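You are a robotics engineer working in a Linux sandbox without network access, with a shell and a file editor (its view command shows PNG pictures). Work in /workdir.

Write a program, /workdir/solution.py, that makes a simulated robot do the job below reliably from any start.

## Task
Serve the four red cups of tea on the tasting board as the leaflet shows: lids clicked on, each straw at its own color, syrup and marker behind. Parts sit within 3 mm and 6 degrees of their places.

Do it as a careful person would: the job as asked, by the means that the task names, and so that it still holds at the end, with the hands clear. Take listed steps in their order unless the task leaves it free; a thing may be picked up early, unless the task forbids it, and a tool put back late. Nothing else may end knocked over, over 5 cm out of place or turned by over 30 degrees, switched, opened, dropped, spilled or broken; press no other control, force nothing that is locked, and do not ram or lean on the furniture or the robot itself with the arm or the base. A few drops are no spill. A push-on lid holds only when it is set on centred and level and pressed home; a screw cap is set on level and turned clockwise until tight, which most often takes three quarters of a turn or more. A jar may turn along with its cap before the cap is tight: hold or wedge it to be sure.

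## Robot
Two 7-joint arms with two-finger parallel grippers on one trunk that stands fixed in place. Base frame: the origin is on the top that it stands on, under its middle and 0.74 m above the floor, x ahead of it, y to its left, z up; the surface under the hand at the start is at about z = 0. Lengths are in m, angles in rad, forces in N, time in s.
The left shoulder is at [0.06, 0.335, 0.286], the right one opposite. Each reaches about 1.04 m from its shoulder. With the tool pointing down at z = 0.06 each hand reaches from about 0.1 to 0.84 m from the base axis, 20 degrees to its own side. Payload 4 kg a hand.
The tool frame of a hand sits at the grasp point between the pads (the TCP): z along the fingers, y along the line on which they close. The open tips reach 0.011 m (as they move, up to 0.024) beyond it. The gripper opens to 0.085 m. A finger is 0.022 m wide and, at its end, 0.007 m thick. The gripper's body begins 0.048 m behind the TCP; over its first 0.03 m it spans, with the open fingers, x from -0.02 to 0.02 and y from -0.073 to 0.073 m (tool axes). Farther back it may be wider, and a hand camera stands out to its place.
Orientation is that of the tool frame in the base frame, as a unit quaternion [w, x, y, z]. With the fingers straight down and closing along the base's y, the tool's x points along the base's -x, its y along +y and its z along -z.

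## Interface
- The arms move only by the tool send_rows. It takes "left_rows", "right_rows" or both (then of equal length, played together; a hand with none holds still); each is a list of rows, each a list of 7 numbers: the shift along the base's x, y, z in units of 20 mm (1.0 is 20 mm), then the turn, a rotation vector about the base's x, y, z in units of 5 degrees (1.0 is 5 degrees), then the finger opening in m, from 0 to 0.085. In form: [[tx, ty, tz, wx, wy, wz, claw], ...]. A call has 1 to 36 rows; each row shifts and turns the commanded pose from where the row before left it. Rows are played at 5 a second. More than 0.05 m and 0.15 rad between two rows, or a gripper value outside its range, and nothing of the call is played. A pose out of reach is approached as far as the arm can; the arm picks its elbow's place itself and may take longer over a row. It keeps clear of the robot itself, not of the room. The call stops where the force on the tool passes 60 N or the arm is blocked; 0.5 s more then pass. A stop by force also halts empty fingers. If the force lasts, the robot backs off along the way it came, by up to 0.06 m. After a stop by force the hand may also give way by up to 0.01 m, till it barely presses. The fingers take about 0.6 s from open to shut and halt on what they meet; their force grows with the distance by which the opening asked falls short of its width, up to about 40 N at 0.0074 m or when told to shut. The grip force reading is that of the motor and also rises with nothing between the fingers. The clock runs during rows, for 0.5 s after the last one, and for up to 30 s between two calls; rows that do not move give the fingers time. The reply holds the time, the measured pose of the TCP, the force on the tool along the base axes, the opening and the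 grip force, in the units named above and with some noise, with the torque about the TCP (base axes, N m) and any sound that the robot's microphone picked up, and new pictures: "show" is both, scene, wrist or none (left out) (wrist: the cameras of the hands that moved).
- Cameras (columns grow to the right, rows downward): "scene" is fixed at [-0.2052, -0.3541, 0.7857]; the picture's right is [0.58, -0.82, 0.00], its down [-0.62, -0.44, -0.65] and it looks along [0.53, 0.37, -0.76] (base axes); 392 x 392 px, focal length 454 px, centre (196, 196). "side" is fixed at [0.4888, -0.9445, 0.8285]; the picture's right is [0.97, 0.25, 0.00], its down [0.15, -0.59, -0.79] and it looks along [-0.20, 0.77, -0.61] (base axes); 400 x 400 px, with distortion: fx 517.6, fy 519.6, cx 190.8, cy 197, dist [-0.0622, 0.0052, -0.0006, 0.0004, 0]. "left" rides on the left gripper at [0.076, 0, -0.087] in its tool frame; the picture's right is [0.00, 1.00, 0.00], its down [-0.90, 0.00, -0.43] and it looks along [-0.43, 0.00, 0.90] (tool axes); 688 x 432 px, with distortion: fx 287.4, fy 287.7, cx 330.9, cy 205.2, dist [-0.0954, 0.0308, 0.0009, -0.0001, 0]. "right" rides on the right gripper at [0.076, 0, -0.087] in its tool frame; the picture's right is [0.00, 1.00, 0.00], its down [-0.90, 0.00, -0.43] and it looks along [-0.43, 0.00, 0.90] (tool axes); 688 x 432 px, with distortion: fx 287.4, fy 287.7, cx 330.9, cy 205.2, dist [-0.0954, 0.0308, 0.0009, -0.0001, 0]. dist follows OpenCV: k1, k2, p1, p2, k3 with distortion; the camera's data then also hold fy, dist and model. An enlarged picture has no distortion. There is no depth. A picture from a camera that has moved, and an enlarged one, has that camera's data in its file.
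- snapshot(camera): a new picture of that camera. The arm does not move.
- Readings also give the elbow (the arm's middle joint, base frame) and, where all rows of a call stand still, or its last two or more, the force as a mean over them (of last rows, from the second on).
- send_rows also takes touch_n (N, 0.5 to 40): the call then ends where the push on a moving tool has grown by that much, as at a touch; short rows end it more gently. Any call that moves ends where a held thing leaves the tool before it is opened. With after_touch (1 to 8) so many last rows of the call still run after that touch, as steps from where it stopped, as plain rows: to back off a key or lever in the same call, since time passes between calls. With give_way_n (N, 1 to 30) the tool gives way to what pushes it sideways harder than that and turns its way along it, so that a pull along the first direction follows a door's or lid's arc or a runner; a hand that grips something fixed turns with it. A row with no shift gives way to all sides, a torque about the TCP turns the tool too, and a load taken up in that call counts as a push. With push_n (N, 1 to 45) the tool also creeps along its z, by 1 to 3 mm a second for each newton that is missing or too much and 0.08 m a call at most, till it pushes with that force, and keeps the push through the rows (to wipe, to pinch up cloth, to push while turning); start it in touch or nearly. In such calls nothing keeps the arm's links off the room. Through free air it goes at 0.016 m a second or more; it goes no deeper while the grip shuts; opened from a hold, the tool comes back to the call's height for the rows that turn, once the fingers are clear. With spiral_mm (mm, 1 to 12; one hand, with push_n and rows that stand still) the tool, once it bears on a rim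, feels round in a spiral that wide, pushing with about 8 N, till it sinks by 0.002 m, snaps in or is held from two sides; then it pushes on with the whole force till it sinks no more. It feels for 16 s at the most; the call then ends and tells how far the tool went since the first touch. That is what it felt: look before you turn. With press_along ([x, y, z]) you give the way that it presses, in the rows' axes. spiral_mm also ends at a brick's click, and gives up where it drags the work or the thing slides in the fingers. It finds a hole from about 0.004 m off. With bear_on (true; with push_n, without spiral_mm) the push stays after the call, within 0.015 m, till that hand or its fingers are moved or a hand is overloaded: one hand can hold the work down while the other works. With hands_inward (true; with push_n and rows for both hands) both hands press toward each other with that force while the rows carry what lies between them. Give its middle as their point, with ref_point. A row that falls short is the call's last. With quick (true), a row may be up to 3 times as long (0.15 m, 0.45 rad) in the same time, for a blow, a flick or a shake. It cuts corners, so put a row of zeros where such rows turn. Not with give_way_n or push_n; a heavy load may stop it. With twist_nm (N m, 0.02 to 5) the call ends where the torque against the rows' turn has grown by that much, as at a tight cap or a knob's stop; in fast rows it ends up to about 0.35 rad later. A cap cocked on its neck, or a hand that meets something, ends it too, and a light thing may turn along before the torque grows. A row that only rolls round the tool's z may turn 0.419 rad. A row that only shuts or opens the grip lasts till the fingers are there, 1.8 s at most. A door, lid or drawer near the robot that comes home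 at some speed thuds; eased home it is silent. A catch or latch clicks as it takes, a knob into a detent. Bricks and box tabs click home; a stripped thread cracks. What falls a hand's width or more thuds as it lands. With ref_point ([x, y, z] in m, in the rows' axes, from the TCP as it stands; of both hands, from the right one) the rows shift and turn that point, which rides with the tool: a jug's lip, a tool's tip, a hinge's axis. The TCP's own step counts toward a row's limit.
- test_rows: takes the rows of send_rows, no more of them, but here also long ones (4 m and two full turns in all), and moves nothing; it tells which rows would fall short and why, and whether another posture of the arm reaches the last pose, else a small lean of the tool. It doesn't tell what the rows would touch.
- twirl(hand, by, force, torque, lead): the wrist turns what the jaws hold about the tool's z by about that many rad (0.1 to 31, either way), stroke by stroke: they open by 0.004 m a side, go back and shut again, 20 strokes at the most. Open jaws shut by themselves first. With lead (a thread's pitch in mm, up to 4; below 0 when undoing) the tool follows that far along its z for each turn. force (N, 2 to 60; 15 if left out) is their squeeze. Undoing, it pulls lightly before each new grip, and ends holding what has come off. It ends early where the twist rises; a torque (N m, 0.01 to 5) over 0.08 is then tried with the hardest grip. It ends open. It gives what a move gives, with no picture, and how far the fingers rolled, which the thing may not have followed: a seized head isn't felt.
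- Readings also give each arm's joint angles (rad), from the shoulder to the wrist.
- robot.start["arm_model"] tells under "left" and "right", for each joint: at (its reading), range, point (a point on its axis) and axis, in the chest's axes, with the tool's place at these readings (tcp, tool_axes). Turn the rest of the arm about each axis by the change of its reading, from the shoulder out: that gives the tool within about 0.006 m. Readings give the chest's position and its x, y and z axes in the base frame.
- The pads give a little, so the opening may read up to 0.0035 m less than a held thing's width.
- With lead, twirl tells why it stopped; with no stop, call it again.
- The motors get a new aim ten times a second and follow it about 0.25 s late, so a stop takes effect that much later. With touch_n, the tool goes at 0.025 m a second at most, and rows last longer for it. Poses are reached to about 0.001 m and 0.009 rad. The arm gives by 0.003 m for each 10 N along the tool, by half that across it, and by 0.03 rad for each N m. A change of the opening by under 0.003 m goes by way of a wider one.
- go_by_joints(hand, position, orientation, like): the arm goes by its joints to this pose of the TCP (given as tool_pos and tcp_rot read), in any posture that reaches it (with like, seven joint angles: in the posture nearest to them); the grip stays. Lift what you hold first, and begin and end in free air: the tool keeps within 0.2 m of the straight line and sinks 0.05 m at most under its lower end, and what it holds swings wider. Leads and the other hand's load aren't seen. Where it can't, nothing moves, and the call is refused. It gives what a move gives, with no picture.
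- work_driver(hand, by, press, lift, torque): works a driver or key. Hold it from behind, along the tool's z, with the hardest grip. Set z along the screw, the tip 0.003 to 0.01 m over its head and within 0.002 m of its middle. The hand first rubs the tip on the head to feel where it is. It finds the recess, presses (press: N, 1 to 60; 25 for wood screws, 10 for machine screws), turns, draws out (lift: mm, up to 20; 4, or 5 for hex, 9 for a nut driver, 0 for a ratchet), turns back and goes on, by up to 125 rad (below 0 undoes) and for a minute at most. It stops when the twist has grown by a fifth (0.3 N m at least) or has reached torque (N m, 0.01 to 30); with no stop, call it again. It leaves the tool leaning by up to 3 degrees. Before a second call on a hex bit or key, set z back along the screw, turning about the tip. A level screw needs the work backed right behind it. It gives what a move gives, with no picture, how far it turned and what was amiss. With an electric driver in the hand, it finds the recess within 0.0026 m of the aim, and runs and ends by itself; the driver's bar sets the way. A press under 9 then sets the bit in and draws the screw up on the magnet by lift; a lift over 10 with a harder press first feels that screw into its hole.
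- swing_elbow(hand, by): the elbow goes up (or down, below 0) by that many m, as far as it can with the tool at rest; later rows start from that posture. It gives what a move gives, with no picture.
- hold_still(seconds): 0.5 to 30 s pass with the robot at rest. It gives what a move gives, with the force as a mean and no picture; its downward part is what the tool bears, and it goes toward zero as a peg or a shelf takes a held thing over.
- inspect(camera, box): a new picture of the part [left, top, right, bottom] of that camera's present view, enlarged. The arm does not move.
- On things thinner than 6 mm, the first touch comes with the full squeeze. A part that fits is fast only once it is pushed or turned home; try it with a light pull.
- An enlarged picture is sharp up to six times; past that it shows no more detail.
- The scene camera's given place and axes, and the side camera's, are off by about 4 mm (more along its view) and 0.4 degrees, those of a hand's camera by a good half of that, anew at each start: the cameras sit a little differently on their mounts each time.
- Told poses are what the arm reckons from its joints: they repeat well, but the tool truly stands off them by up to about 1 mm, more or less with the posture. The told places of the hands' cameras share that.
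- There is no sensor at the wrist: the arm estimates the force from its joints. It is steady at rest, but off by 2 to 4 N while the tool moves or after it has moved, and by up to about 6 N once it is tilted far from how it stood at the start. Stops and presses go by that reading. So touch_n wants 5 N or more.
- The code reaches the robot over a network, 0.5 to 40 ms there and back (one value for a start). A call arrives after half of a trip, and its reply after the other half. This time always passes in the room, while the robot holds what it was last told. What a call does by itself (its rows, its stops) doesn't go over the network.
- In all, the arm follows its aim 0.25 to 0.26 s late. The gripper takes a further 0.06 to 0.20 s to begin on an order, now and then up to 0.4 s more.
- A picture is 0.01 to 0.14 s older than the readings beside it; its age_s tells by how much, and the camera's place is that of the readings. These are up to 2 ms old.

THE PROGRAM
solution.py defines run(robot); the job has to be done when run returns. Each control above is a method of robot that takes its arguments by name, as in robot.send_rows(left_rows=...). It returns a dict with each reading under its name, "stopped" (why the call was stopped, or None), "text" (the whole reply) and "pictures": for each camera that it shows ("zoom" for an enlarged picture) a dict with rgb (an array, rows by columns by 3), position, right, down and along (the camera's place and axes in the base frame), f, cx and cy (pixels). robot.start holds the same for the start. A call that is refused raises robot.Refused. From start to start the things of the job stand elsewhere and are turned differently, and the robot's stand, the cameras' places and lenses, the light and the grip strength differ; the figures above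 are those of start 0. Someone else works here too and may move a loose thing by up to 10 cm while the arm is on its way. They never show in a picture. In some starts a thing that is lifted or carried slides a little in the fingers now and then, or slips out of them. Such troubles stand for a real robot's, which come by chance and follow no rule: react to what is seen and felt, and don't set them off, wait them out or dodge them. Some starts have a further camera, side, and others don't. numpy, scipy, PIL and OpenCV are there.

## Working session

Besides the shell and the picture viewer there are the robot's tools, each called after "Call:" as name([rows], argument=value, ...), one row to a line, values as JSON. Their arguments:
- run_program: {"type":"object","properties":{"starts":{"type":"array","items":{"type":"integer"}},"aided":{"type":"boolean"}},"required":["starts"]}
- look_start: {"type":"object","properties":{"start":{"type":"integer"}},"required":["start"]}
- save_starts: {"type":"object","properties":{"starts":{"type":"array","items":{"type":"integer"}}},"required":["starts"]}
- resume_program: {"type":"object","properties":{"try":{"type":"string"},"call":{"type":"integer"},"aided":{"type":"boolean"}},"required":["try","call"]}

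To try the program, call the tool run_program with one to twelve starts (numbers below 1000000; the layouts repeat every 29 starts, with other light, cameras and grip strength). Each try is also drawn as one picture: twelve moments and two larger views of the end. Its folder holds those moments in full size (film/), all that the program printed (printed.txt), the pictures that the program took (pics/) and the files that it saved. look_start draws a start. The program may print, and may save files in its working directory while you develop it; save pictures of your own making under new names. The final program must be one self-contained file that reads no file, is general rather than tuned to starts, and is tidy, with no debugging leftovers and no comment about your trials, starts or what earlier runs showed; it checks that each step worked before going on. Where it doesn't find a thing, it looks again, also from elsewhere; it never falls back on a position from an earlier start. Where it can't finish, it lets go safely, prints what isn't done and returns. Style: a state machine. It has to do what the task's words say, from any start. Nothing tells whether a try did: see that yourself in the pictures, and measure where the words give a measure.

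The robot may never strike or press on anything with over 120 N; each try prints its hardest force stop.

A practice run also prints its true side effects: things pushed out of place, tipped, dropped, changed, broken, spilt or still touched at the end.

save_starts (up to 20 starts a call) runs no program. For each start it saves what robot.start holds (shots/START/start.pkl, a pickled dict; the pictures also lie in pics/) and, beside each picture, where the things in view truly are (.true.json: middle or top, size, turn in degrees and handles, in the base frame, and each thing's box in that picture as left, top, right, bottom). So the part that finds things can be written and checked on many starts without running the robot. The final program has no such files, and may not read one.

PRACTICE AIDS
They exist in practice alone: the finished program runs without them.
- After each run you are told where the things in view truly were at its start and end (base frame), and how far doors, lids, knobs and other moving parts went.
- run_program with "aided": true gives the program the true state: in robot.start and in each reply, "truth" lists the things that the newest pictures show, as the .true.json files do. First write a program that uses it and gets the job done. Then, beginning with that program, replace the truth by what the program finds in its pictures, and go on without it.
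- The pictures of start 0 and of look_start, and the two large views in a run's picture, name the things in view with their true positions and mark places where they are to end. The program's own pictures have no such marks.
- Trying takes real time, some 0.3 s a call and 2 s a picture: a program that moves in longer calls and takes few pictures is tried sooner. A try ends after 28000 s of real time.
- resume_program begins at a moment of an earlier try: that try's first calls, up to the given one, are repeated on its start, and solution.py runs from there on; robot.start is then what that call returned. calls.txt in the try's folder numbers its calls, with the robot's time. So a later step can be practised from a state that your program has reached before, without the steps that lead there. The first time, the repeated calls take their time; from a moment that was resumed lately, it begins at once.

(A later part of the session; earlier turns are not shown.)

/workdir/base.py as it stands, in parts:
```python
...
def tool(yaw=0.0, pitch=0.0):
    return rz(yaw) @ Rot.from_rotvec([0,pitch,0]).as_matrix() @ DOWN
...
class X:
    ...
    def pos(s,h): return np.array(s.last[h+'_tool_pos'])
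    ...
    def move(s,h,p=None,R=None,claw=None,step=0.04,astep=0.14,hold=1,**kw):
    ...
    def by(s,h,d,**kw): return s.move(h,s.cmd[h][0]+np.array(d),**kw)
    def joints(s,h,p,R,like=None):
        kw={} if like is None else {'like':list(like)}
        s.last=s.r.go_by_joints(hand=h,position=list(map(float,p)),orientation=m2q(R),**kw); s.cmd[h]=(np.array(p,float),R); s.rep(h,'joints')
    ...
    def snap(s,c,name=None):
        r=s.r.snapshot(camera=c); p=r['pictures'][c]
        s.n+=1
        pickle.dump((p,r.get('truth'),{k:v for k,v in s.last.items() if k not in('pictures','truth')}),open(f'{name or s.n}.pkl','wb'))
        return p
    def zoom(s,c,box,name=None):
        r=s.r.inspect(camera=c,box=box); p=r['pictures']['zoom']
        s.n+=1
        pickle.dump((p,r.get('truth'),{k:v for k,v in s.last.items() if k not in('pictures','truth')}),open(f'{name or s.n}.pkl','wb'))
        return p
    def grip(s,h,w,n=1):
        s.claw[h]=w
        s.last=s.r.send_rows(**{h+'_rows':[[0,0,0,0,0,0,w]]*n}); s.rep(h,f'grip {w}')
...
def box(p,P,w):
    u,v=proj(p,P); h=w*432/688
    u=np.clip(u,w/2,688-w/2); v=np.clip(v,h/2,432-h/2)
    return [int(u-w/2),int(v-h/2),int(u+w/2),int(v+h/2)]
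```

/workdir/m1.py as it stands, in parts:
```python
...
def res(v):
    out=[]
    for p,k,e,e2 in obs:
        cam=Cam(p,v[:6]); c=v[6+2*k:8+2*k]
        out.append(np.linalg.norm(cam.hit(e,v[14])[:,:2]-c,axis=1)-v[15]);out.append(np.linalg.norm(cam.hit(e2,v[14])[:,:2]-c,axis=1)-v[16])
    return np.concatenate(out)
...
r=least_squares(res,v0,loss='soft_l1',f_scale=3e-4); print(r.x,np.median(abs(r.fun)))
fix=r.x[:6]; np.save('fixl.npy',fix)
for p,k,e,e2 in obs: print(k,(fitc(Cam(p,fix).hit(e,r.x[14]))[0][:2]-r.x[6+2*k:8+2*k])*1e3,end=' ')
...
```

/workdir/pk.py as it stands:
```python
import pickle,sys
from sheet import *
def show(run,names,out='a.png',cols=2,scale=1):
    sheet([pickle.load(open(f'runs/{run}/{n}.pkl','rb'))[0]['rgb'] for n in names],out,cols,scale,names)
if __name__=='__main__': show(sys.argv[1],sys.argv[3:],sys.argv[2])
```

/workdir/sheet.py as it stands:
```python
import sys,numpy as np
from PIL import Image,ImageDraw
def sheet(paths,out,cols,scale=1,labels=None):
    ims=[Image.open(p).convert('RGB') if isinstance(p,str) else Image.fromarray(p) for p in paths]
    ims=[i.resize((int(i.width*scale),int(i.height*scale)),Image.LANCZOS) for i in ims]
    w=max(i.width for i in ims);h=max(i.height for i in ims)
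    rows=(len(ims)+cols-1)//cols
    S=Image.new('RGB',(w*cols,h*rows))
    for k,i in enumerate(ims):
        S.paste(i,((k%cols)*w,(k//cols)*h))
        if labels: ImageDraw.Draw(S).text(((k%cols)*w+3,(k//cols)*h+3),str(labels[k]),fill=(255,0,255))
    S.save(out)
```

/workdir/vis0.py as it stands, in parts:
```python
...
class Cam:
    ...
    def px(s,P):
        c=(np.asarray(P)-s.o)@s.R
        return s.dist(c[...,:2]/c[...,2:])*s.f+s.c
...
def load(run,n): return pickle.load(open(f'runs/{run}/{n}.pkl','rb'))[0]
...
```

```bash
cd /workdir; cut -c1-260 runs/007_start0/log.txt | sed -e 's/  */ /g' -e "s/the force on the tool changed by as much as was asked.*/TOUCH/"
```

```text
r at [ 349.8 -450.7 400.1] e [-0.2 -0.7 0.1] [ 2. -1. -2.] F [-0.2, -1.7, -1.0] w 0.0853 0.1 q [-1.44 0.05 -1.08 1.54 0.04 1.58 2.6 ] t 2.1 []
l at [299.4 -0.4 199.5] e [-0.6 -0.4 -0.5] [2. 0. 0.] F [0.6, -1.2, 0.7] w 0.0853 0.1 q [ 0.51 0.42 -0.59 1.78 0.27 1.02 1.93] t 4.1 []
l still at [299.8 -0.3 199.9] e [-0.2 -0.3 -0.1] [0. 0. 0.] F [-0.2, -0.7, 1.2] w 0.0853 0.1 q [ 0.51 0.42 -0.59 1.78 0.27 1.02 1.93] t 5.1 []
l still at [299.8 -0.3 199.9] e [-0.2 -0.3 -0.1] [0. 0. 0.] F [-0.2, -0.5, 1.3] w 0.0853 0.0 q [ 0.51 0.42 -0.59 1.78 0.27 1.02 1.93] t 6.6 []
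l at [299.8 -0.3 199.9] e [-0.7 -0.3 -0.1] [0. 0. 0.] F [0.0, -0.6, 1.0] w 0.0853 0.0 q [ 0.51 0.42 -0.59 1.78 0.27 1.02 1.93] t 7.4 []
l still at [299.8 -0.3 199.9] e [-0.7 -0.3 -0.1] [0. 0. 0.] F [-0.2, -0.4, 0.9] w 0.0853 0.1 q [ 0.51 0.42 -0.59 1.78 0.27 1.02 1.93] t 8.4 []
l at [299.8 -0.3 199.9] e [-0.7 -0.8 -0.1] [0. 0. 0.] F [-0.1, -0.4, 0.7] w 0.0853 0.0 q [ 0.51 0.42 -0.59 1.78 0.27 1.02 1.93] t 9.1 []
l still at [299.8 -0.3 199.9] e [-0.7 -0.8 -0.1] [0. 0. 0.] F [0.0, -0.5, 0.4] w 0.0853 0.0 q [ 0.51 0.42 -0.59 1.78 0.27 1.02 1.93] t 10.1 []
l at [298.9 -0.9 199.9] e [-0.6 -0.4 -0.1] [0. 0. 0.] F [-0.5, -1.0, 0.9] w 0.0853 0.0 q [ 0.51 0.42 -0.59 1.78 0.27 1.02 1.93] t 10.9 []
l still at [299. -0.8 199.9] e [-0.5 -0.3 -0.1] [0. 0. 0.] F [-0.3, -0.9, 0.8] w 0.0853 0.0 q [ 0.51 0.42 -0.59 1.78 0.27 1.02 1.93] t 11.9 []
l at [299. -1.1 169.7] e [-0.5 -0.6 -0.3] [2. 2. 0.] F [-1.2, -0.9, 1.3] w 0.0853 0.1 q [ 0.53 0.46 -0.57 1.83 0.3 0.94 1.9 ] t 12.6 []
l still at [298.9 -0.7 170.3] e [-0.6 -0.2 0.3] [0. 0. 0.] F [-1.1, -1.4, 1.3] w 0.0853 0.0 q [ 0.53 0.46 -0.58 1.83 0.3 0.94 1.9 ] t 13.7 []
l at [375.7 -0.5 169.7] e [ 0.2 0. -0.3] [-0. 2. -0.] F [-0.6, -0.4, 1.0] w 0.0853 0.1 q [ 0.44 0.56 -0.56 1.67 0.34 1.01 2.03] t 14.7 []
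l still at [375.3 -0.5 169.9] e [-0.2 0. -0.1] [0. 0. 0.] F [-0.5, -0.5, 1.0] w 0.0853 0.1 q [ 0.44 0.56 -0.56 1.67 0.34 1.01 2.03] t 15.8 []
l at [375.6 -1.1 140. ] e [ 0.1 -0.6 0. ] [2. 2. 2.] F [-0.4, -0.3, 0.7] w 0.0853 0.1 q [ 0.46 0.6 -0.54 1.71 0.37 0.93 2. ] t 16.5 []
l still at [375.6 -1.2 140.5] e [ 0.1 -0.7 0.5] [0. 0. 0.] F [-0.1, -0.3, 0.6] w 0.0853 0.0 q [ 0.46 0.6 -0.54 1.71 0.37 0.93 2. ] t 17.5 []
l at [299.1 -0.6 139.8] e [-0.4 -0.1 -0.2] [ 0. -4. 0.] F [-0.6, -0.6, 0.9] w 0.0853 0.1 q [ 0.56 0.5 -0.53 1.88 0.34 0.84 1.87] t 18.4 []
l still at [299. -0.7 140.5] e [-0.5 -0.2 0.5] [0. 0. 0.] F [-0.3, -1.1, 0.9] w 0.0853 0.0 q [ 0.56 0.5 -0.54 1.88 0.34 0.85 1.87] t 19.5 []
l at [ 149.5 -100.2 200.3] e [-0.5 -0.2 0.3] [-0. -2. 1.] F [-0.7, -0.2, 0.0] w 0.0853 0.0 q [ 0.88 0.52 -0.72 1.68 0.38 1.09 1.92] t 21.2 []
l at [ 199.2 -300. 199.6] e [-0.8 0. -0.4] [0. 0. 3.] F [-0.6, 0.2, 1.2] w 0.0853 0.1 q [ 1.16 0.98 -0.62 0.75 0.5 1.52 2.07] t 23.1 []
l at [ 299.7 -330.4 159.9] e [-0.3 -0.4 -0.1] [-2. 0. 3.] F [-1.5, -1.0, 0.9] w 0.0853 0.2 q [ 1.15 1.21 -0.57 0.31 0.53 1.66 2.33] t 24.5 []
l at [379. 201.2 200.8] e [-1. 1.2 0.8] [ 4. -1. 1.] F [-1.2, -1.3, 1.6] w 0.0853 0.0 q [-0.07 0.27 -0.55 1.97 0.18 0.95 2.27] t 28.3 []
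l at [379.2 200.7 200.8] e [-0.8 0.7 0.8] [-1. 1. 4.] F [-0.1, -1.3, 0.7] w 0.0853 0.1 q [ 0.11 0.24 -0.33 1.98 0.09 0.94 1.16] t 30.8 []
l at [198.6 100.6 201.2] e [-1.4 0.6 1.2] [ 0. -2. -3.] F [-0.7, -0.2, 0.4] w 0.0853 0.0 q [ 0.38 0.09 -0.69 2.17 0.08 0.9 1.54] t 33.1 []
l at [198.8 200.5 151.1] e [-1.2 0.5 1.1] [-1. -1. -2.] F [-0.1, -2.2, 1.1] w 0.0853 0.0 q [-0.07 0.3 -0.8 2.27 0.11 0.93 2.62] t 35.3 []
l at [118.9 150.2 150.9] e [-1.1 0.2 0.9] [ 1. 3. -4.] F [0.5, 0.7, 0.3] w 0.0663 0.1 q [ 0.23 0.22 -0.96 2.35 0.08 0.82 2.4 ] t 36.6 []
l at [149.6 161.2 151.3] e [-0.4 1.2 1.3] [ 1. -2. -1.] F [-0.7, -0.9, 0.2] w 0.0663 0.1 q [ 0.1 0.02 -0.97 2.46 0.03 0.67 2.55] t 37.7 []
l at [329. 121.1 150.6] e [-1. 1.1 0.6] [6. 2. 2.] F [-1.2, -0.2, 0.1] w 0.0663 0.0 q [ 0.15 0.38 -0.66 2.06 0.33 0.81 2.13] t 39.5 []
l at [319. 205.8 151.2] e [-1. 0.8 1.2] [2. 0. 0.] F [-0.6, -1.3, -0.2] w 0.0663 0.0 q [-0.14 0.27 -0.7 2.22 0.26 0.74 2.41] t 40.8 []
l at [318.7 206. 40.5] e [-1.3 1. 0.5] [2. 0. 0.] F [-0.5, -0.8, 1.1] w 0.0663 0.1 q [ 0.18 0.54 -0.36 2.36 0.61 0.32 2.08] t 42.1 []
l {'touch_n': 6} at [318.8 205.6 17.5] e [-1.2 0.6 0. ] [ 2. -2. -2.] F [-0.9, 0.3, 2.5] w 0.0663 0.1 q [ 0.26 0.61 -0.24 2.38 0.68 0.22 2.01] t 44.0 ["stopped in row 4 (left hand): TOUCH
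l still at [319. 205.5 17.5] e [-1. 0.5 0. ] [ 2. -2. -2.] F [-1.3, 0.1, 2.1] w 0.0663 0.8 q [ 0.26 0.61 -0.24 2.37 0.68 0.22 2.01] t 45.0 []
l at [319.4 205.6 39.9] e [-0.6 0.6 -0.1] [ 2. -2. 0.] F [1.0, -1.3, 1.0] w 0.0663 0.1 q [ 0.18 0.55 -0.36 2.36 0.62 0.32 2.06] t 45.9 []
l {'touch_n': 8} at [318.6 205.9 17.4] e [-1.4 0.9 0. ] [2. 0. 0.] F [-0.7, 0.1, 2.8] w 0.0663 0.0 q [ 0.26 0.61 -0.25 2.38 0.69 0.22 2. ] t 47.7 ["stopped in row 4 (left hand): TOUCH
l still at [318.8 205.7 17.4] e [-1.2 0.7 0. ] [ 2. -2. -2.] F [-0.3, -0.5, 1.4] w 0.0663 0.1 q [ 0.26 0.61 -0.25 2.37 0.69 0.22 2. ] t 48.8 []
l at [318.3 205.5 40. ] e [-1.7 0.5 0. ] [ 2. -2. -2.] F [0.6, -0.8, 0.2] w 0.0663 0.0 q [ 0.17 0.55 -0.37 2.36 0.63 0.32 2.05] t 49.7 []
l {'touch_n': 12} at [319. 205.5 17.2] e [-1. 0.5 0. ] [ 0. -2. -2.] F [0.7, -0.2, 4.0] w 0.0663 0.4 q [ 0.25 0.61 -0.26 2.37 0.71 0.23 1.98] t 51.6 ["stopped in row 4 (left hand): TOUCH
l still at [319. 205.5 17.2] e [-1. 0.5 0. ] [ 0. -2. -2.] F [0.8, -0.5, 3.8] w 0.0663 0.9 q [ 0.25 0.61 -0.26 2.37 0.71 0.23 1.99] t 52.6 []
l at [318.7 205.4 40.1] e [-1.3 0.4 0.1] [ 2. -2. 0.] F [0.3, -1.4, -0.1] w 0.0663 0.1 q [ 0.16 0.55 -0.38 2.36 0.65 0.33 2.04] t 53.5 []
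l {'touch_n': 6} at [318.9 205.3 17.4] e [-1.1 0.3 0. ] [ 2. -2. 0.] F [0.4, -1.7, 1.4] w 0.0663 0.2 q [ 0.25 0.61 -0.26 2.37 0.72 0.23 1.97] t 57.0 ["stopped in row 14 (left hand): TOUCH
l still at [319. 205.2 17.4] e [-1. 0.2 0. ] [ 2. -2. -2.] F [0.1, -1.8, 1.2] w 0.0663 0.0 q [ 0.25 0.61 -0.26 2.37 0.72 0.23 1.97] t 58.0 []
l at [318.6 205.7 40.2] e [-1.4 0.7 0.2] [ 2. -2. 0.] F [-0.2, -0.5, 0.5] w 0.0663 0.1 q [ 0.16 0.55 -0.38 2.36 0.66 0.33 2.02] t 58.9 []
l {'touch_n': 10} at [319.1 205.3 17.5] e [-0.9 0.3 0. ] [ 2. -2. -2.] F [-0.2, -1.4, 2.8] w 0.0663 0.5 q [ 0.24 0.61 -0.27 2.37 0.73 0.23 1.96] t 62.5 ["stopped in row 15 (left hand): TOUCH
l still at [319.1 205.2 17.5] e [-0.9 0.2 0. ] [ 2. -2. -2.] F [-0.5, -1.2, 2.3] w 0.0663 0.0 q [ 0.24 0.61 -0.27 2.37 0.73 0.24 1.96] t 63.5 []
l at [318.7 205.8 40. ] e [-1.3 0.8 0. ] [ 2. -2. -2.] F [-0.7, 0.7, 1.2] w 0.0663 0.0 q [ 0.15 0.55 -0.39 2.36 0.67 0.33 2.02] t 64.4 []
l grip 0.0 at [318.9 205.8 40.1] e [-1.1 0.8 0.1] [ 2. -2. 0.] F [-0.7, 0.9, 0.6] w 0.0 30.1 q [ 0.15 0.55 -0.39 2.36 0.67 0.33 2.02] t 65.8 []
l {'touch_n': 8} at [319.2 205.7 24. ] e [-0.8 0.7 0. ] [ 2. -2. 0.] F [0.0, 0.3, 1.7] w 0.0 30.3 q [ 0.21 0.59 -0.31 2.37 0.72 0.27 1.96] t 68.5 ["stopped in row 11 (left hand): TOUCH
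l still at [319.4 205.5 24. ] e [-0.6 0.5 0. ] [ 2. -2. 0.] F [0.0, 0.5, 0.8] w 0.0 30.4 q [ 0.21 0.59 -0.31 2.37 0.72 0.27 1.96] t 69.5 []
l at [319.1 205.2 40.1] e [-0.9 0.2 0.1] [ 2. -2. 0.] F [0.5, -1.7, 0.2] w 0.0 29.8 q [ 0.15 0.55 -0.4 2.36 0.67 0.34 2.01] t 70.4 []
l at [319. 205.3 249.7] e [-1. 0.3 -0.3] [ 2. -2. 0.] F [-0.5, -1.1, 0.7] w 0.0 29.7 q [-0.39 0.07 -0.88 2.02 0.06 1.08 2.63] t 72.4 []
l joints at [380.2 199.8 249.7] e [ 0.2 -0.2 -0.3] [ 3. 0. -1.] F [-0.3, -1.7, 0.7] w 0.0 30.0 q [ 0.14 0.17 -0.28 1.88 0.05 1.1 -2.08] t 86.6 []
l at [380.1 199.8 219.5] e [ 0.1 -0.2 -0.5] [ 1. 1. -1.] F [-0.7, -0.5, 0.5] w 0.0 30.1 q [ 0.15 0.21 -0.27 1.94 0.07 1. -2.1 ] t 87.6 []
l at [199.6 -0.8 199.8] e [-0.4 -0.8 -0.2] [ 2. 1. -3.] F [-0.4, -0.4, 0.2] w 0.0 29.9 q [ 0.74 0.3 -0.54 1.93 0.18 0.96 -2.5 ] t 89.7 []
```

```bash
cd /workdir; cat > exp4.py <<'E'
def run(robot):
    x=X(robot)
    x.move('left',[0.36,0.25,0.33])
    x.joints('left',[0.33,0.27,0.3],tool(-np.pi/2,-1.126),[-0.6,0.3,0,1.6,0,1.8,-2])
    h='right'
    x.move(h,[0.33,0.03,0.2],tool(0),claw=0.085,hold=3); x.snap('left','g0'); x.zoom('left',[180,90,480,330],'g0z')
    x.move(h,[0.33,0.03,0.2],tool(-np.pi/2),hold=3); x.snap('left','g1');x.zoom('left',[180,90,480,330],'g1z')
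    x.move(h,claw=0.02,hold=6);x.zoom('left',[180,90,480,330],'g2z')
    x.move(h,[0.33,0.03,0.25],tool(0),claw=0.035)
    x.move(h,[0.239,-0.292,0.2],tool(-0.5,0.35))
    x.move(h,np.array([0.239,-0.292,0.065])-tool(-0.5,0.35)[:,2]*0.012,hold=2); x.snap(h,'b0')
    x.grip(h,0.012); x.by(h,[0,0,0.15]); x.snap(h,'b1')
    x.move(h,[0.33,0.15,0.33],tool(-np.pi/2,0.35),hold=2); p=x.snap('left','b2'); x.zoom('left',box(p,[0.33,0.15,0.29],200),'b3')
E
cat base.py exp4.py > solution.py
```

```text
(no output)
```

Call:
run_program(starts=[0], aided=true)

```text
start 0: the program ran to its end; ended at 36 s after 20 calls; force stops 0; side effects: syrup is still touched; picture: runs/008_start0/film.png
truly, at the start (base frame, m): tasting board middle [0.223, 0.005, 0.016], turned -89.0 degrees; sample cup middle [0.385, 0.218, 0.049], turned -90.0 degrees; reusable straw middle [0.395, -0.18, 0.055], turned -90.0 degrees; sample cup middle [0.385, 0.143, 0.049], turned -90.0 degrees; reusable straw middle [0.395, -0.108, 0.055], turned -90.0 degrees; sample cup middle [0.385, 0.068, 0.049], turned -90.0 degrees; reusable straw middle [0.395, -0.216, 0.055], turned -90.0 degrees; sample cup middle [0.385, -0.007, 0.049], turned -90.0 degrees; reusable straw middle [0.395, -0.144, 0.055], turned -90.0 degrees; syrup bottle middle [0.239, -0.292, 0.038], turned -80.0 degrees; order marker middle [0.395, -0.252, 0.057], turned -90.0 degrees; cup lid middle [0.138, -0.202, 0.007], turned -91.0 degrees; cup lid middle [0.057, 0.195, 0.007], turned -95.0 degrees; cup lid middle [0.336, -0.244, 0.007], turned -79.0 degrees; cup lid middle [0.217, 0.244, 0.007], turned -62.0 degrees; leaflet middle [0.558, 0.052, 0.133], turned -95.0 degrees
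truly, at the end (base frame, m): tasting board middle [0.223, 0.005, 0.016], turned -89.0 degrees; sample cup middle [0.385, 0.218, 0.049], turned -90.0 degrees; reusable straw middle [0.395, -0.18, 0.055], turned -90.0 degrees; sample cup middle [0.385, 0.143, 0.049], turned -90.0 degrees; reusable straw middle [0.395, -0.108, 0.055], turned -90.0 degrees; sample cup middle [0.385, 0.068, 0.049], turned -90.0 degrees; reusable straw middle [0.395, -0.216, 0.055], turned -90.0 degrees; sample cup middle [0.385, -0.007, 0.049], turned -90.0 degrees; reusable straw middle [0.395, -0.144, 0.055], turned -90.0 degrees; syrup bottle middle [0.329, 0.155, 0.286], turned -142.0 degrees; order marker middle [0.395, -0.252, 0.057], turned -90.0 degrees; cup lid middle [0.138, -0.202, 0.007], turned -91.0 degrees; cup lid middle [0.057, 0.195, 0.007], turned -95.0 degrees; cup lid middle [0.336, -0.244, 0.007], turned -79.0 degrees; cup lid middle [0.217, 0.244, 0.007], turned -62.0 degrees; thumb knob middle [0.235, 0.469, 0.123], turned -90.0 degrees
```

```bash
cd /workdir; cut -c1-260 runs/008_start0/log.txt | sed -e 's/  */ /g' | tail -6; python3 - <<'E'
from vis0 import *
from sheet import *
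ims=[]
for n,ax in [('g0',0),('g1',1),('g2z',1)]:
    p,_,L=pickle.load(open(f'runs/008_start0/{n}.pkl','rb')); cam=Cam(p,np.load('fixl.npy'))
    q=L['right_tcp_rot']; R=Rot.from_quat([*q[1:],q[0]]).as_matrix(); T=np.array(L['right_tool_pos'])
    a=np.arange(-0.13,0.13,0.0005); z=np.arange(-0.3,0.04,0.0005)
    A,Z=np.meshgrid(a,z); P=T+A[...,None]*R[:,ax]+Z[...,None]*R[:,2]
    uv=cam.px(P).astype('f'); im=cv2.remap(p['rgb'],uv[...,0],uv[...,1],cv2.INTER_CUBIC)
    im=(255*(im/255)**0.7).astype('uint8')
    for k in range(-12,13,2):
        u=int((k*0.01+0.13)/0.0005); im[::4,u]=(0,255,0); cv2.putText(im,str(k*10),(u-10,670),0,0.35,(255,0,0))
    for k in range(-28,4,2):
        u=int((k*0.01+0.3)/0.0005); im[u,::4]=(0,255,0); cv2.putText(im,str(k*10),(0,u),0,0.35,(255,0,0))
    ims.append(im)
sheet(ims,'a.png',3)
E
python3 pk.py 008_start0 b.png b0 b1 b2 b3
```

```text
r at [330.5 29.8 250.3] e [ 0.5 -0.2 0.3] [ 6. 0. -4.] F [0.0, -1.9, -0.8] w 0.0351 0.0 q [ 0.3 0.57 -1. 1.54 0.5 1.29 1.77] t 24.5 []
r at [ 238.3 -292.1 200.6] e [-0.7 -0.1 0.6] [ 5. -5. 0.] F [-1.0, -1.3, -2.8] w 0.0351 0.1 q [-1.1 0.31 -1.26 2.2 0.08 1.12 2.42] t 27.0 []
r at [ 242. -293.8 76.6] e [-0.6 0.2 0.3] [-1. -1. -1.] F [-2.3, -0.5, -1.4] w 0.0351 0.1 q [-0.7 0.63 -0.88 2.37 0.42 0.68 2.12] t 28.8 []
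r grip 0.012 at [ 243.4 -295. 81.4] e [ 0.8 -1. 5.1] [ 0. -6. -1.] F [-0.8, -0.2, 10.1] w 0.0185 24.0 q [-0.71 0.61 -0.89 2.37 0.41 0.7 2.14] t 30.7 []
r at [ 242.2 -294.7 226.3] e [-0.4 -0.7 0. ] [ 1. -4. -1.] F [-1.3, -1.5, -1.8] w 0.0179 22.9 q [-1.2 0.26 -1.33 2.13 0.04 1.22 2.46] t 32.2 []
r at [329.5 149.8 329.2] e [-0.5 -0.2 -0.8] [-2. -2. 3.] F [-1.2, -1.3, -0.8] w 0.0179 23.2 q [ 0.48 0.47 -0.76 1.37 0.19 1.1 0.39] t 35.6 []
```

View /workdir/a.png

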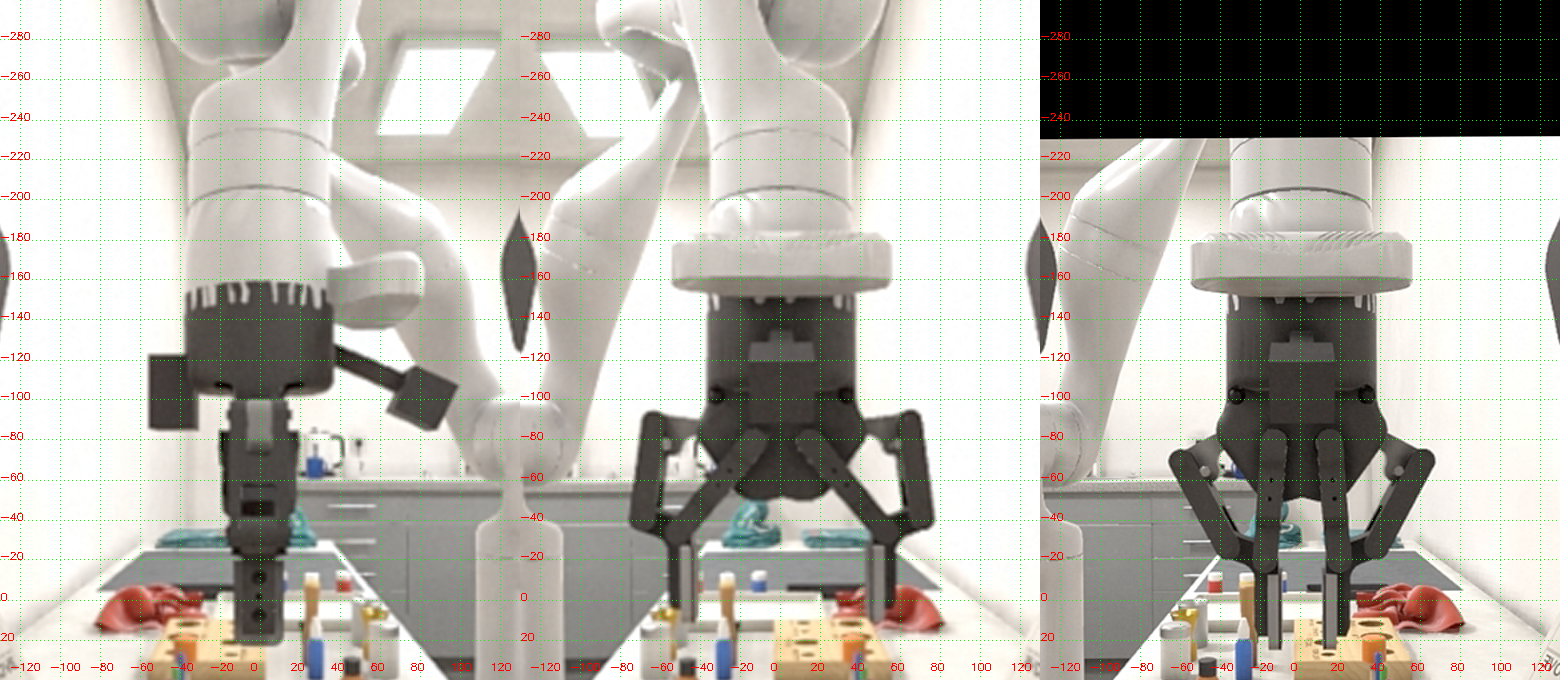

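View /workdir/b.png

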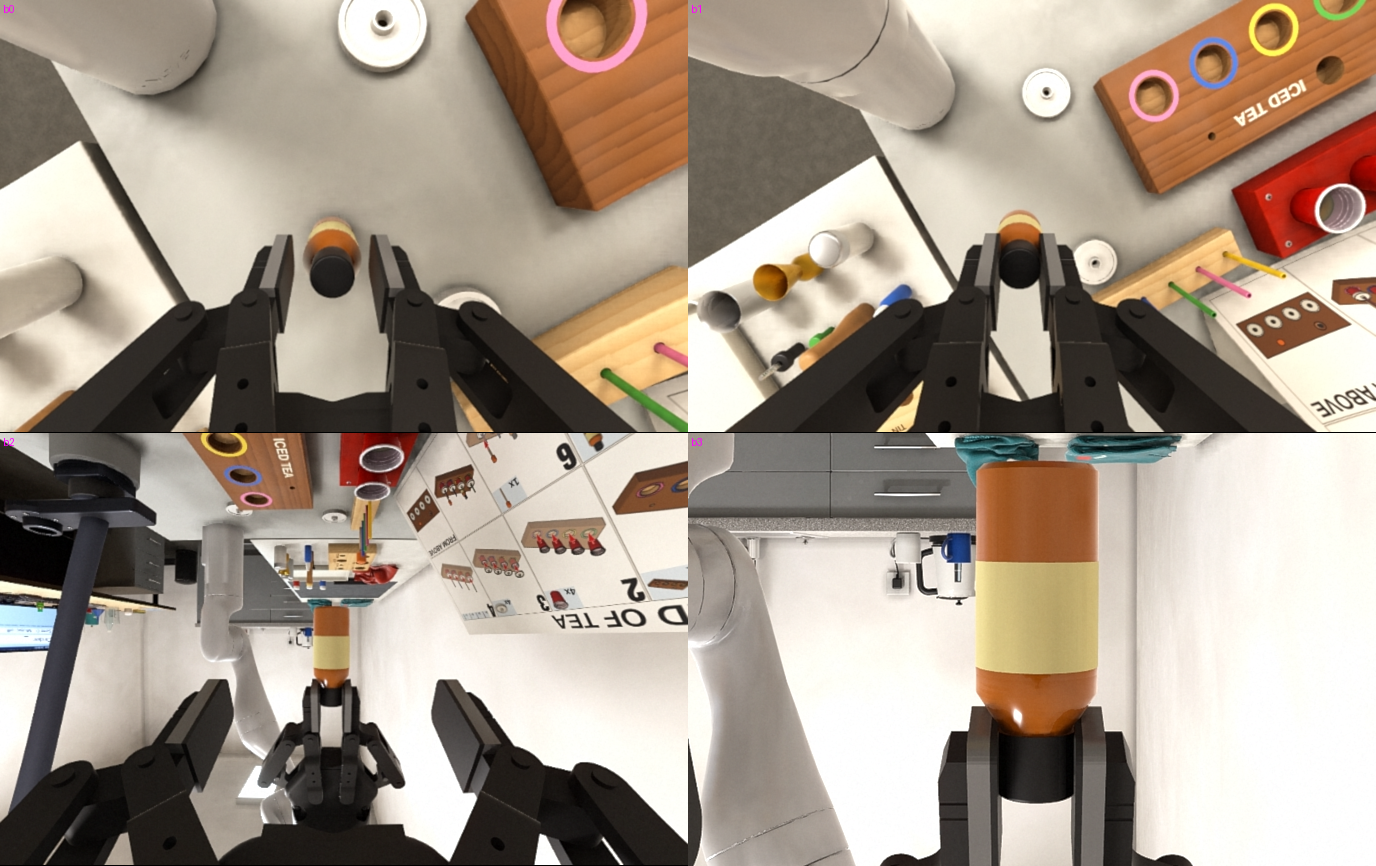

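```bash
cd /workdir; sed -i 's/;out.append(np.linalg.norm(cam.hit(e2,v\[14\])\[:,:2\]-c,axis=1)-v\[16\])//' m1.py; python3 m1.py | tail -8; cat > exp5.py <<'E'
def tipz(w): return 0.011+0.05715*(np.sqrt(1-(-0.0924+w/2/0.05715)**2)-0.7603)
def run(robot):
    x=X(robot); h='left'
    x.move('right',[0.35,-0.5,0.4],tool(-1.0))
    ring=[np.array([0.1989-0.00073*k,-0.1076+0.0749*k]) for k in range(4)]
    def fine(p):
        for i in range(4):
            e=np.r_[p-x.pos(h)[:2],0]
            if np.linalg.norm(e)<0.00025: break
            x.by(h,e,hold=2)
    def at(p,z,**kw): x.move(h,[p[0],p[1],z],**kw)
    for k,(cy,rk) in enumerate([(-0.007,0),(0.068,1)]):
        c=[0.385,cy]
        at(c,0.16,R=tool(0),claw=0.062); at(c,0.078); x.grip(h,[0.045,0.043][k]); x.snap(h,f'cupg{k}')
        at(c,0.15,step=0.015); at(ring[rk],0.15,step=0.02); at(ring[rk],0.092,step=0.02,hold=2); x.snap(h,f'cuph{k}')
        at(ring[rk],0.05,touch_n=6,step=0.005); x.snap(h,f'cupd{k}'); x.grip(h,0.062); x.by(h,[0,0,0.05]); x.snap(h,f'cupe{k}'); at(ring[rk],0.16)
    for k,(c,yaw) in enumerate([((0.336,-0.244),0.9),((0.138,-0.202),0)]):
        at(c,0.18,R=tool(yaw),claw=0.066); at(c,0.06); at(c,tipz(0.053)+0.002,step=0.01); x.grip(h,0.047); x.snap(h,f'lidg{k}')
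        at(c,0.16); at(ring[k],0.16,R=tool(0.0)); at(ring[k],0.10,hold=2); x.snap(h,f'lidh{k}'); at(ring[k],0.088,hold=2); fine(ring[k])
        at(ring[k],0.06,touch_n=6,step=0.003); x.snap(h,f'lidd{k}')
        for i in range(6):
            x.by(h,[0,0,-0.0012],hold=2)
            if x.last[h+'_contact_force'][2]>25: break
        x.grip(h,0.064); x.by(h,[0,0,0.05]); x.snap(h,f'lide{k}'); at(ring[k],0.18)
    for k,(c,off) in enumerate([((0.395,-0.144),0),((0.395,-0.216),0.0015)]):
        at(c,0.22,R=tool(0.6),claw=0.018); at(c,0.11); fine(np.array(c)); at(c,0.102,step=0.01); x.grip(h,0.002); x.snap(h,f'strg{k}')
        at(c,0.22,step=0.02); at(ring[k],0.22,R=tool(0.0)); at(ring[k],0.165,hold=2); fine(ring[k]+[off,0]); p=x.snap(h,f'strh{k}'); x.zoom(h,box(p,[*ring[k],0.07],115),f'strz{k}')
        x.by(h,[0,0,-0.07],touch_n=6,step=0.004); p=x.snap(h,f'strd{k}');x.zoom(h,box(p,[*ring[k],0.07],115),f'strdz{k}')
        if x.pos(h)[2]>0.14:
            x.move(h,push_n=8,spiral_mm=3,hold=3)
            x.by(h,[0,0,-0.06],touch_n=6,step=0.004)
        x.grip(h,0.018); at(ring[k],0.22)
E
cat base.py exp5.py > solution.py
```

```text
[-0.00088  0.001    0.00201 -0.00361  0.00022  0.00013  0.19906 -0.10766  0.19832 -0.03272  0.19756  0.04217  0.19683  0.11711  0.03354  0.02703
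  0.0205 ] 0.00011872112215778607
0 [-0.00774  0.09692] 1 [ 0.01098 -0.01163] 2 [0.08464 0.01315] 3 [0.10439 0.03484] 0 [-0.06108 -0.08188] 1 [-0.05726 -0.23278] 2 [-0.05067 -0.22741] 3 [-0.06558 -0.19914] 0 [0.15685 0.04515] 1 [0.1111  0.00778] 2 [ 0.05733 -0.00879] 3 [-0.06183  0.07087] 0 [ 0.10075 -0.29207] 1 [ 0.17382 -0.09603] 2 [ 0.10626 -0.10926] 3 [ 0.13196 -0.20408] 0 [-0.19995  0.15348] 1 [-0.20181  0.21882] 2 [-0.12726  0.24621] 3 [-0.05707  0.07846] 0 [0.10624 0.14055] 1 [0.0908 0.1131] 2 [-0.0173   0.11808] 0 [-0.18196 -0.10866] 1 [-0.22253 -0.22396] 2 [-0.12532 -0.19185] 1 [0.01769 0.15324] 2 [0.02458 0.06877] 3 [0.00994 0.02777] 0 [0.07178 0.00908] 1 [ 0.00219 -0.0054 ] 2 [0.00331 0.05979] 3 [-0.07092  0.12132] 
ringA (array([0.19718, 0.04232, 0.02666]), np.float64(0.00016963582089888143))
ringA (array([0.19659, 0.04263, 0.02062]), np.float64(0.00040262710364432144))
ringA (array([0.19739, 0.04225, 0.01924]), np.float64(8.38452733021907e-05))
bigA (array([0.26502, 0.08026, 0.01507]), np.float64(2.8580811828360884e-05))
smallB (array([ 0.26652, -0.06957,  0.00453]), np.float64(1.2265452422961527e-05))
```

Call:
run_program(starts=[0], aided=true)

```text
start 0: the program ran to its end; ended at 130 s after 116 calls; force stops 0; side effects: none; picture: runs/009_start0/film.png
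truly, at the start (base frame, m): tasting board middle [0.223, 0.005, 0.016], turned -89.0 degrees; sample cup middle [0.385, 0.218, 0.049], turned -90.0 degrees; reusable straw middle [0.395, -0.18, 0.055], turned -90.0 degrees; sample cup middle [0.385, 0.143, 0.049], turned -90.0 degrees; reusable straw middle [0.395, -0.108, 0.055], turned -90.0 degrees; sample cup middle [0.385, 0.068, 0.049], turned -90.0 degrees; reusable straw middle [0.395, -0.216, 0.055], turned -90.0 degrees; sample cup middle [0.385, -0.007, 0.049], turned -90.0 degrees; reusable straw middle [0.395, -0.144, 0.055], turned -90.0 degrees; syrup bottle middle [0.239, -0.292, 0.038], turned -80.0 degrees; order marker middle [0.395, -0.252, 0.057], turned -90.0 degrees; cup lid middle [0.138, -0.202, 0.007], turned -91.0 degrees; cup lid middle [0.057, 0.195, 0.007], turned -95.0 degrees; cup lid middle [0.336, -0.244, 0.007], turned -79.0 degrees; cup lid middle [0.217, 0.244, 0.007], turned -62.0 degrees; leaflet middle [0.558, 0.052, 0.133], turned -95.0 degrees
truly, at the end (base frame, m): tasting board middle [0.223, 0.005, 0.016], turned -89.0 degrees; sample cup middle [0.385, 0.218, 0.049], turned -90.0 degrees; reusable straw middle [0.395, -0.18, 0.055], turned -90.0 degrees; sample cup middle [0.385, 0.143, 0.049], turned -90.0 degrees; reusable straw middle [0.395, -0.108, 0.055], turned -90.0 degrees; sample cup middle [0.199, -0.032, 0.043], turned -90.0 degrees; reusable straw middle [0.199, -0.032, 0.071], turned -125.0 degrees; sample cup middle [0.199, -0.107, 0.043], turned -90.0 degrees; reusable straw middle [0.185, -0.111, 0.064], turned -108.0 degrees; syrup bottle middle [0.239, -0.292, 0.038], turned -80.0 degrees; order marker middle [0.395, -0.252, 0.057], turned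 -90.0 degrees; cup lid middle [0.199, -0.032, 0.068], turned -91.0 degrees; cup lid middle [0.057, 0.195, 0.007], turned -95.0 degrees; cup lid middle [0.302, -0.289, 0.007], turned -84.0 degrees; cup lid middle [0.217, 0.244, 0.007], turned -62.0 degrees; muddler middle [0.26, -0.523, 0.053], turned -90.0 degrees
```

```bash
cd /workdir; cat > lg.sh <<'E'
sed -e 's/  */ /g' -e "s/stopped in row [0-9]* ([a-z]* hand): the force on the tool changed by as much as was asked[^\"]*/TOUCH/" -e 's/\] \[[^]]*\] F/] F/' -e 's/ q \[[^]]*\]//' runs/$1/log.txt | cut -c1-${2:-330}
E
sh lg.sh 009_start0 | grep -E "grip|touch|push|'|F \[[^]]*, -?([3-9]|[1-9][0-9])\.[0-9]\]"; python3 pk.py 009_start0 a.png cupg0 cupd0 lidg0 lidh1 lidd1 lide1 strz1 strdz1
```

```text
l grip 0.045 at [385.6 -7.5 78.3] e [ 0.6 -0.5 0.3] F [-0.4, -0.9, 1.7] w 0.0476 7.2 t 6.5 []
l {'touch_n': 6} at [ 199.6 -108. 71.6] e [ 0.7 -0.4 0. ] F [-1.3, -0.8, 0.8] w 0.0473 9.5 t 14.6 ["TOUCH"]
l grip 0.062 at [ 199. -107.3 71.4] e [ 0.1 0.3 -0.2] F [-0.5, -1.6, 1.1] w 0.0616 0.2 t 15.7 []
l grip 0.043 at [385.2 68. 78.9] e [0.2 0. 0.9] F [-0.5, -0.6, 2.6] w 0.0468 14.9 t 22.8 []
l {'touch_n': 6} at [198.6 -33.2 72.3] e [ 0.4 -0.5 0. ] F [-0.1, -1.2, 0.9] w 0.0468 14.8 t 30.8 ["TOUCH"]
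l grip 0.062 at [198.4 -32.9 72.4] e [ 0.2 -0.2 0.1] F [0.2, -0.8, 0.7] w 0.0619 0.0 t 32.0 []
l at [ 343.9 -251.3 38. ] e [ 7.9 -7.3 15.4] F [5.3, -4.9, 15.2] w 0.0692 7.8 t 39.6 []
l grip 0.047 at [ 336.3 -244.5 23.3] e [ 0.3 -0.5 0.7] F [0.2, -0.7, 0.1] w 0.0468 0.0 t 41.1 []
l {'touch_n': 6} at [ 199.2 -107.8 86.8] e [ 0.3 -0.2 0. ] F [1.0, -1.1, 1.5] w 0.0473 0.2 t 48.7 ["TOUCH"]
l at [ 199.3 -107.7 86.4] e [ 0.4 -0.1 0.8] F [1.1, -0.9, 3.0] w 0.0473 1.1 t 49.8 []
l at [ 199.3 -107.4 86.1] e [0.4 0.2 1.7] F [1.1, -0.9, 3.9] w 0.0473 1.4 t 51.0 []
l at [ 199.2 -107.6 85.7] e [0.3 0. 2.5] F [1.0, -0.3, 6.7] w 0.0473 1.5 t 52.1 []
l at [ 199.5 -107.6 85.3] e [0.6 0. 3.3] F [0.8, 0.2, 8.6] w 0.0476 2.0 t 53.2 []
l at [ 199.3 -108. 84.9] e [ 0.4 -0.4 4.1] F [1.4, 1.0, 11.5] w 0.0476 3.0 t 54.4 []
l at [ 199.3 -107.7 84.6] e [ 0.4 -0.1 5. ] F [0.3, 1.3, 11.7] w 0.0476 2.9 t 55.5 []
l grip 0.064 at [ 199.3 -107.6 85.8] e [0.4 0. 6.2] F [1.0, -1.5, 0.2] w 0.064 0.1 t 57.5 []
l grip 0.047 at [ 138.3 -201.9 22.6] e [ 0.3 0.1 -0. ] F [-1.0, -0.4, 0.8] w 0.0543 31.2 t 64.9 []
l {'touch_n': 6} at [198. -32.8 85.2] e [ 0.4 -0.3 0. ] F [0.6, -0.6, 2.1] w 0.0543 31.5 t 76.6 ["TOUCH"]
l at [198. -33. 85.1] e [ 0.4 -0.5 1.1] F [0.8, -0.1, 3.4] w 0.0543 30.9 t 77.8 []
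l at [197.8 -32.9 85. ] e [ 0.2 -0.4 2.2] F [1.1, -1.0, 5.2] w 0.0543 31.1 t 78.9 []
l at [198.1 -33.5 84.8] e [ 0.5 -1. 3.2] F [-0.2, 0.1, 7.9] w 0.0543 31.7 t 80.0 []
l at [198. -33.8 84.6] e [ 0.4 -1.3 4.2] F [-0.2, -0.1, 12.1] w 0.0543 30.9 t 81.2 []
l at [198.3 -33.8 83.5] e [ 0.7 -1.3 4.3] F [0.0, 0.5, 10.8] w 0.0543 31.4 t 82.3 ['heard: snap']
l at [198.3 -34.1 83.5] e [ 0.7 -1.6 5.5] F [0.7, 1.1, 14.3] w 0.0543 31.3 t 83.4 []
l grip 0.064 at [198.2 -34.1 83.6] e [ 0.6 -1.6 5.6] F [0.7, -0.3, 0.5] w 0.0645 0.1 t 85.0 []
l grip 0.002 at [ 395.2 -143.7 101.3] e [ 0.2 0.3 -0.7] F [0.6, -1.3, 0.7] w 0.006 37.7 t 93.6 []
l {'touch_n': 6} at [ 199.1 -107.2 117.6] e [0.2 0.4 0. ] F [0.5, 0.3, 2.5] w 0.006 37.6 t 102.0 ["TOUCH"]
l grip 0.018 at [ 199.1 -107.2 117.5] e [ 0.2 0.4 -0.1] F [0.8, 0.2, 1.8] w 0.0179 0.1 t 103.0 []
l grip 0.002 at [ 395.1 -216. 101.3] e [ 0.1 0. -0.7] F [-0.2, -1.4, 0.5] w 0.006 37.8 t 114.0 []
l {'touch_n': 6} at [199.3 -32.4 117.3] e [0.4 0.4 0. ] F [-0.2, -1.0, 2.0] w 0.006 38.2 t 127.4 ["TOUCH"]
l grip 0.018 at [199.4 -32.5 117.3] e [0.5 0.3 0. ] F [0.0, -1.2, 0.8] w 0.0179 0.0 t 128.6 []
```

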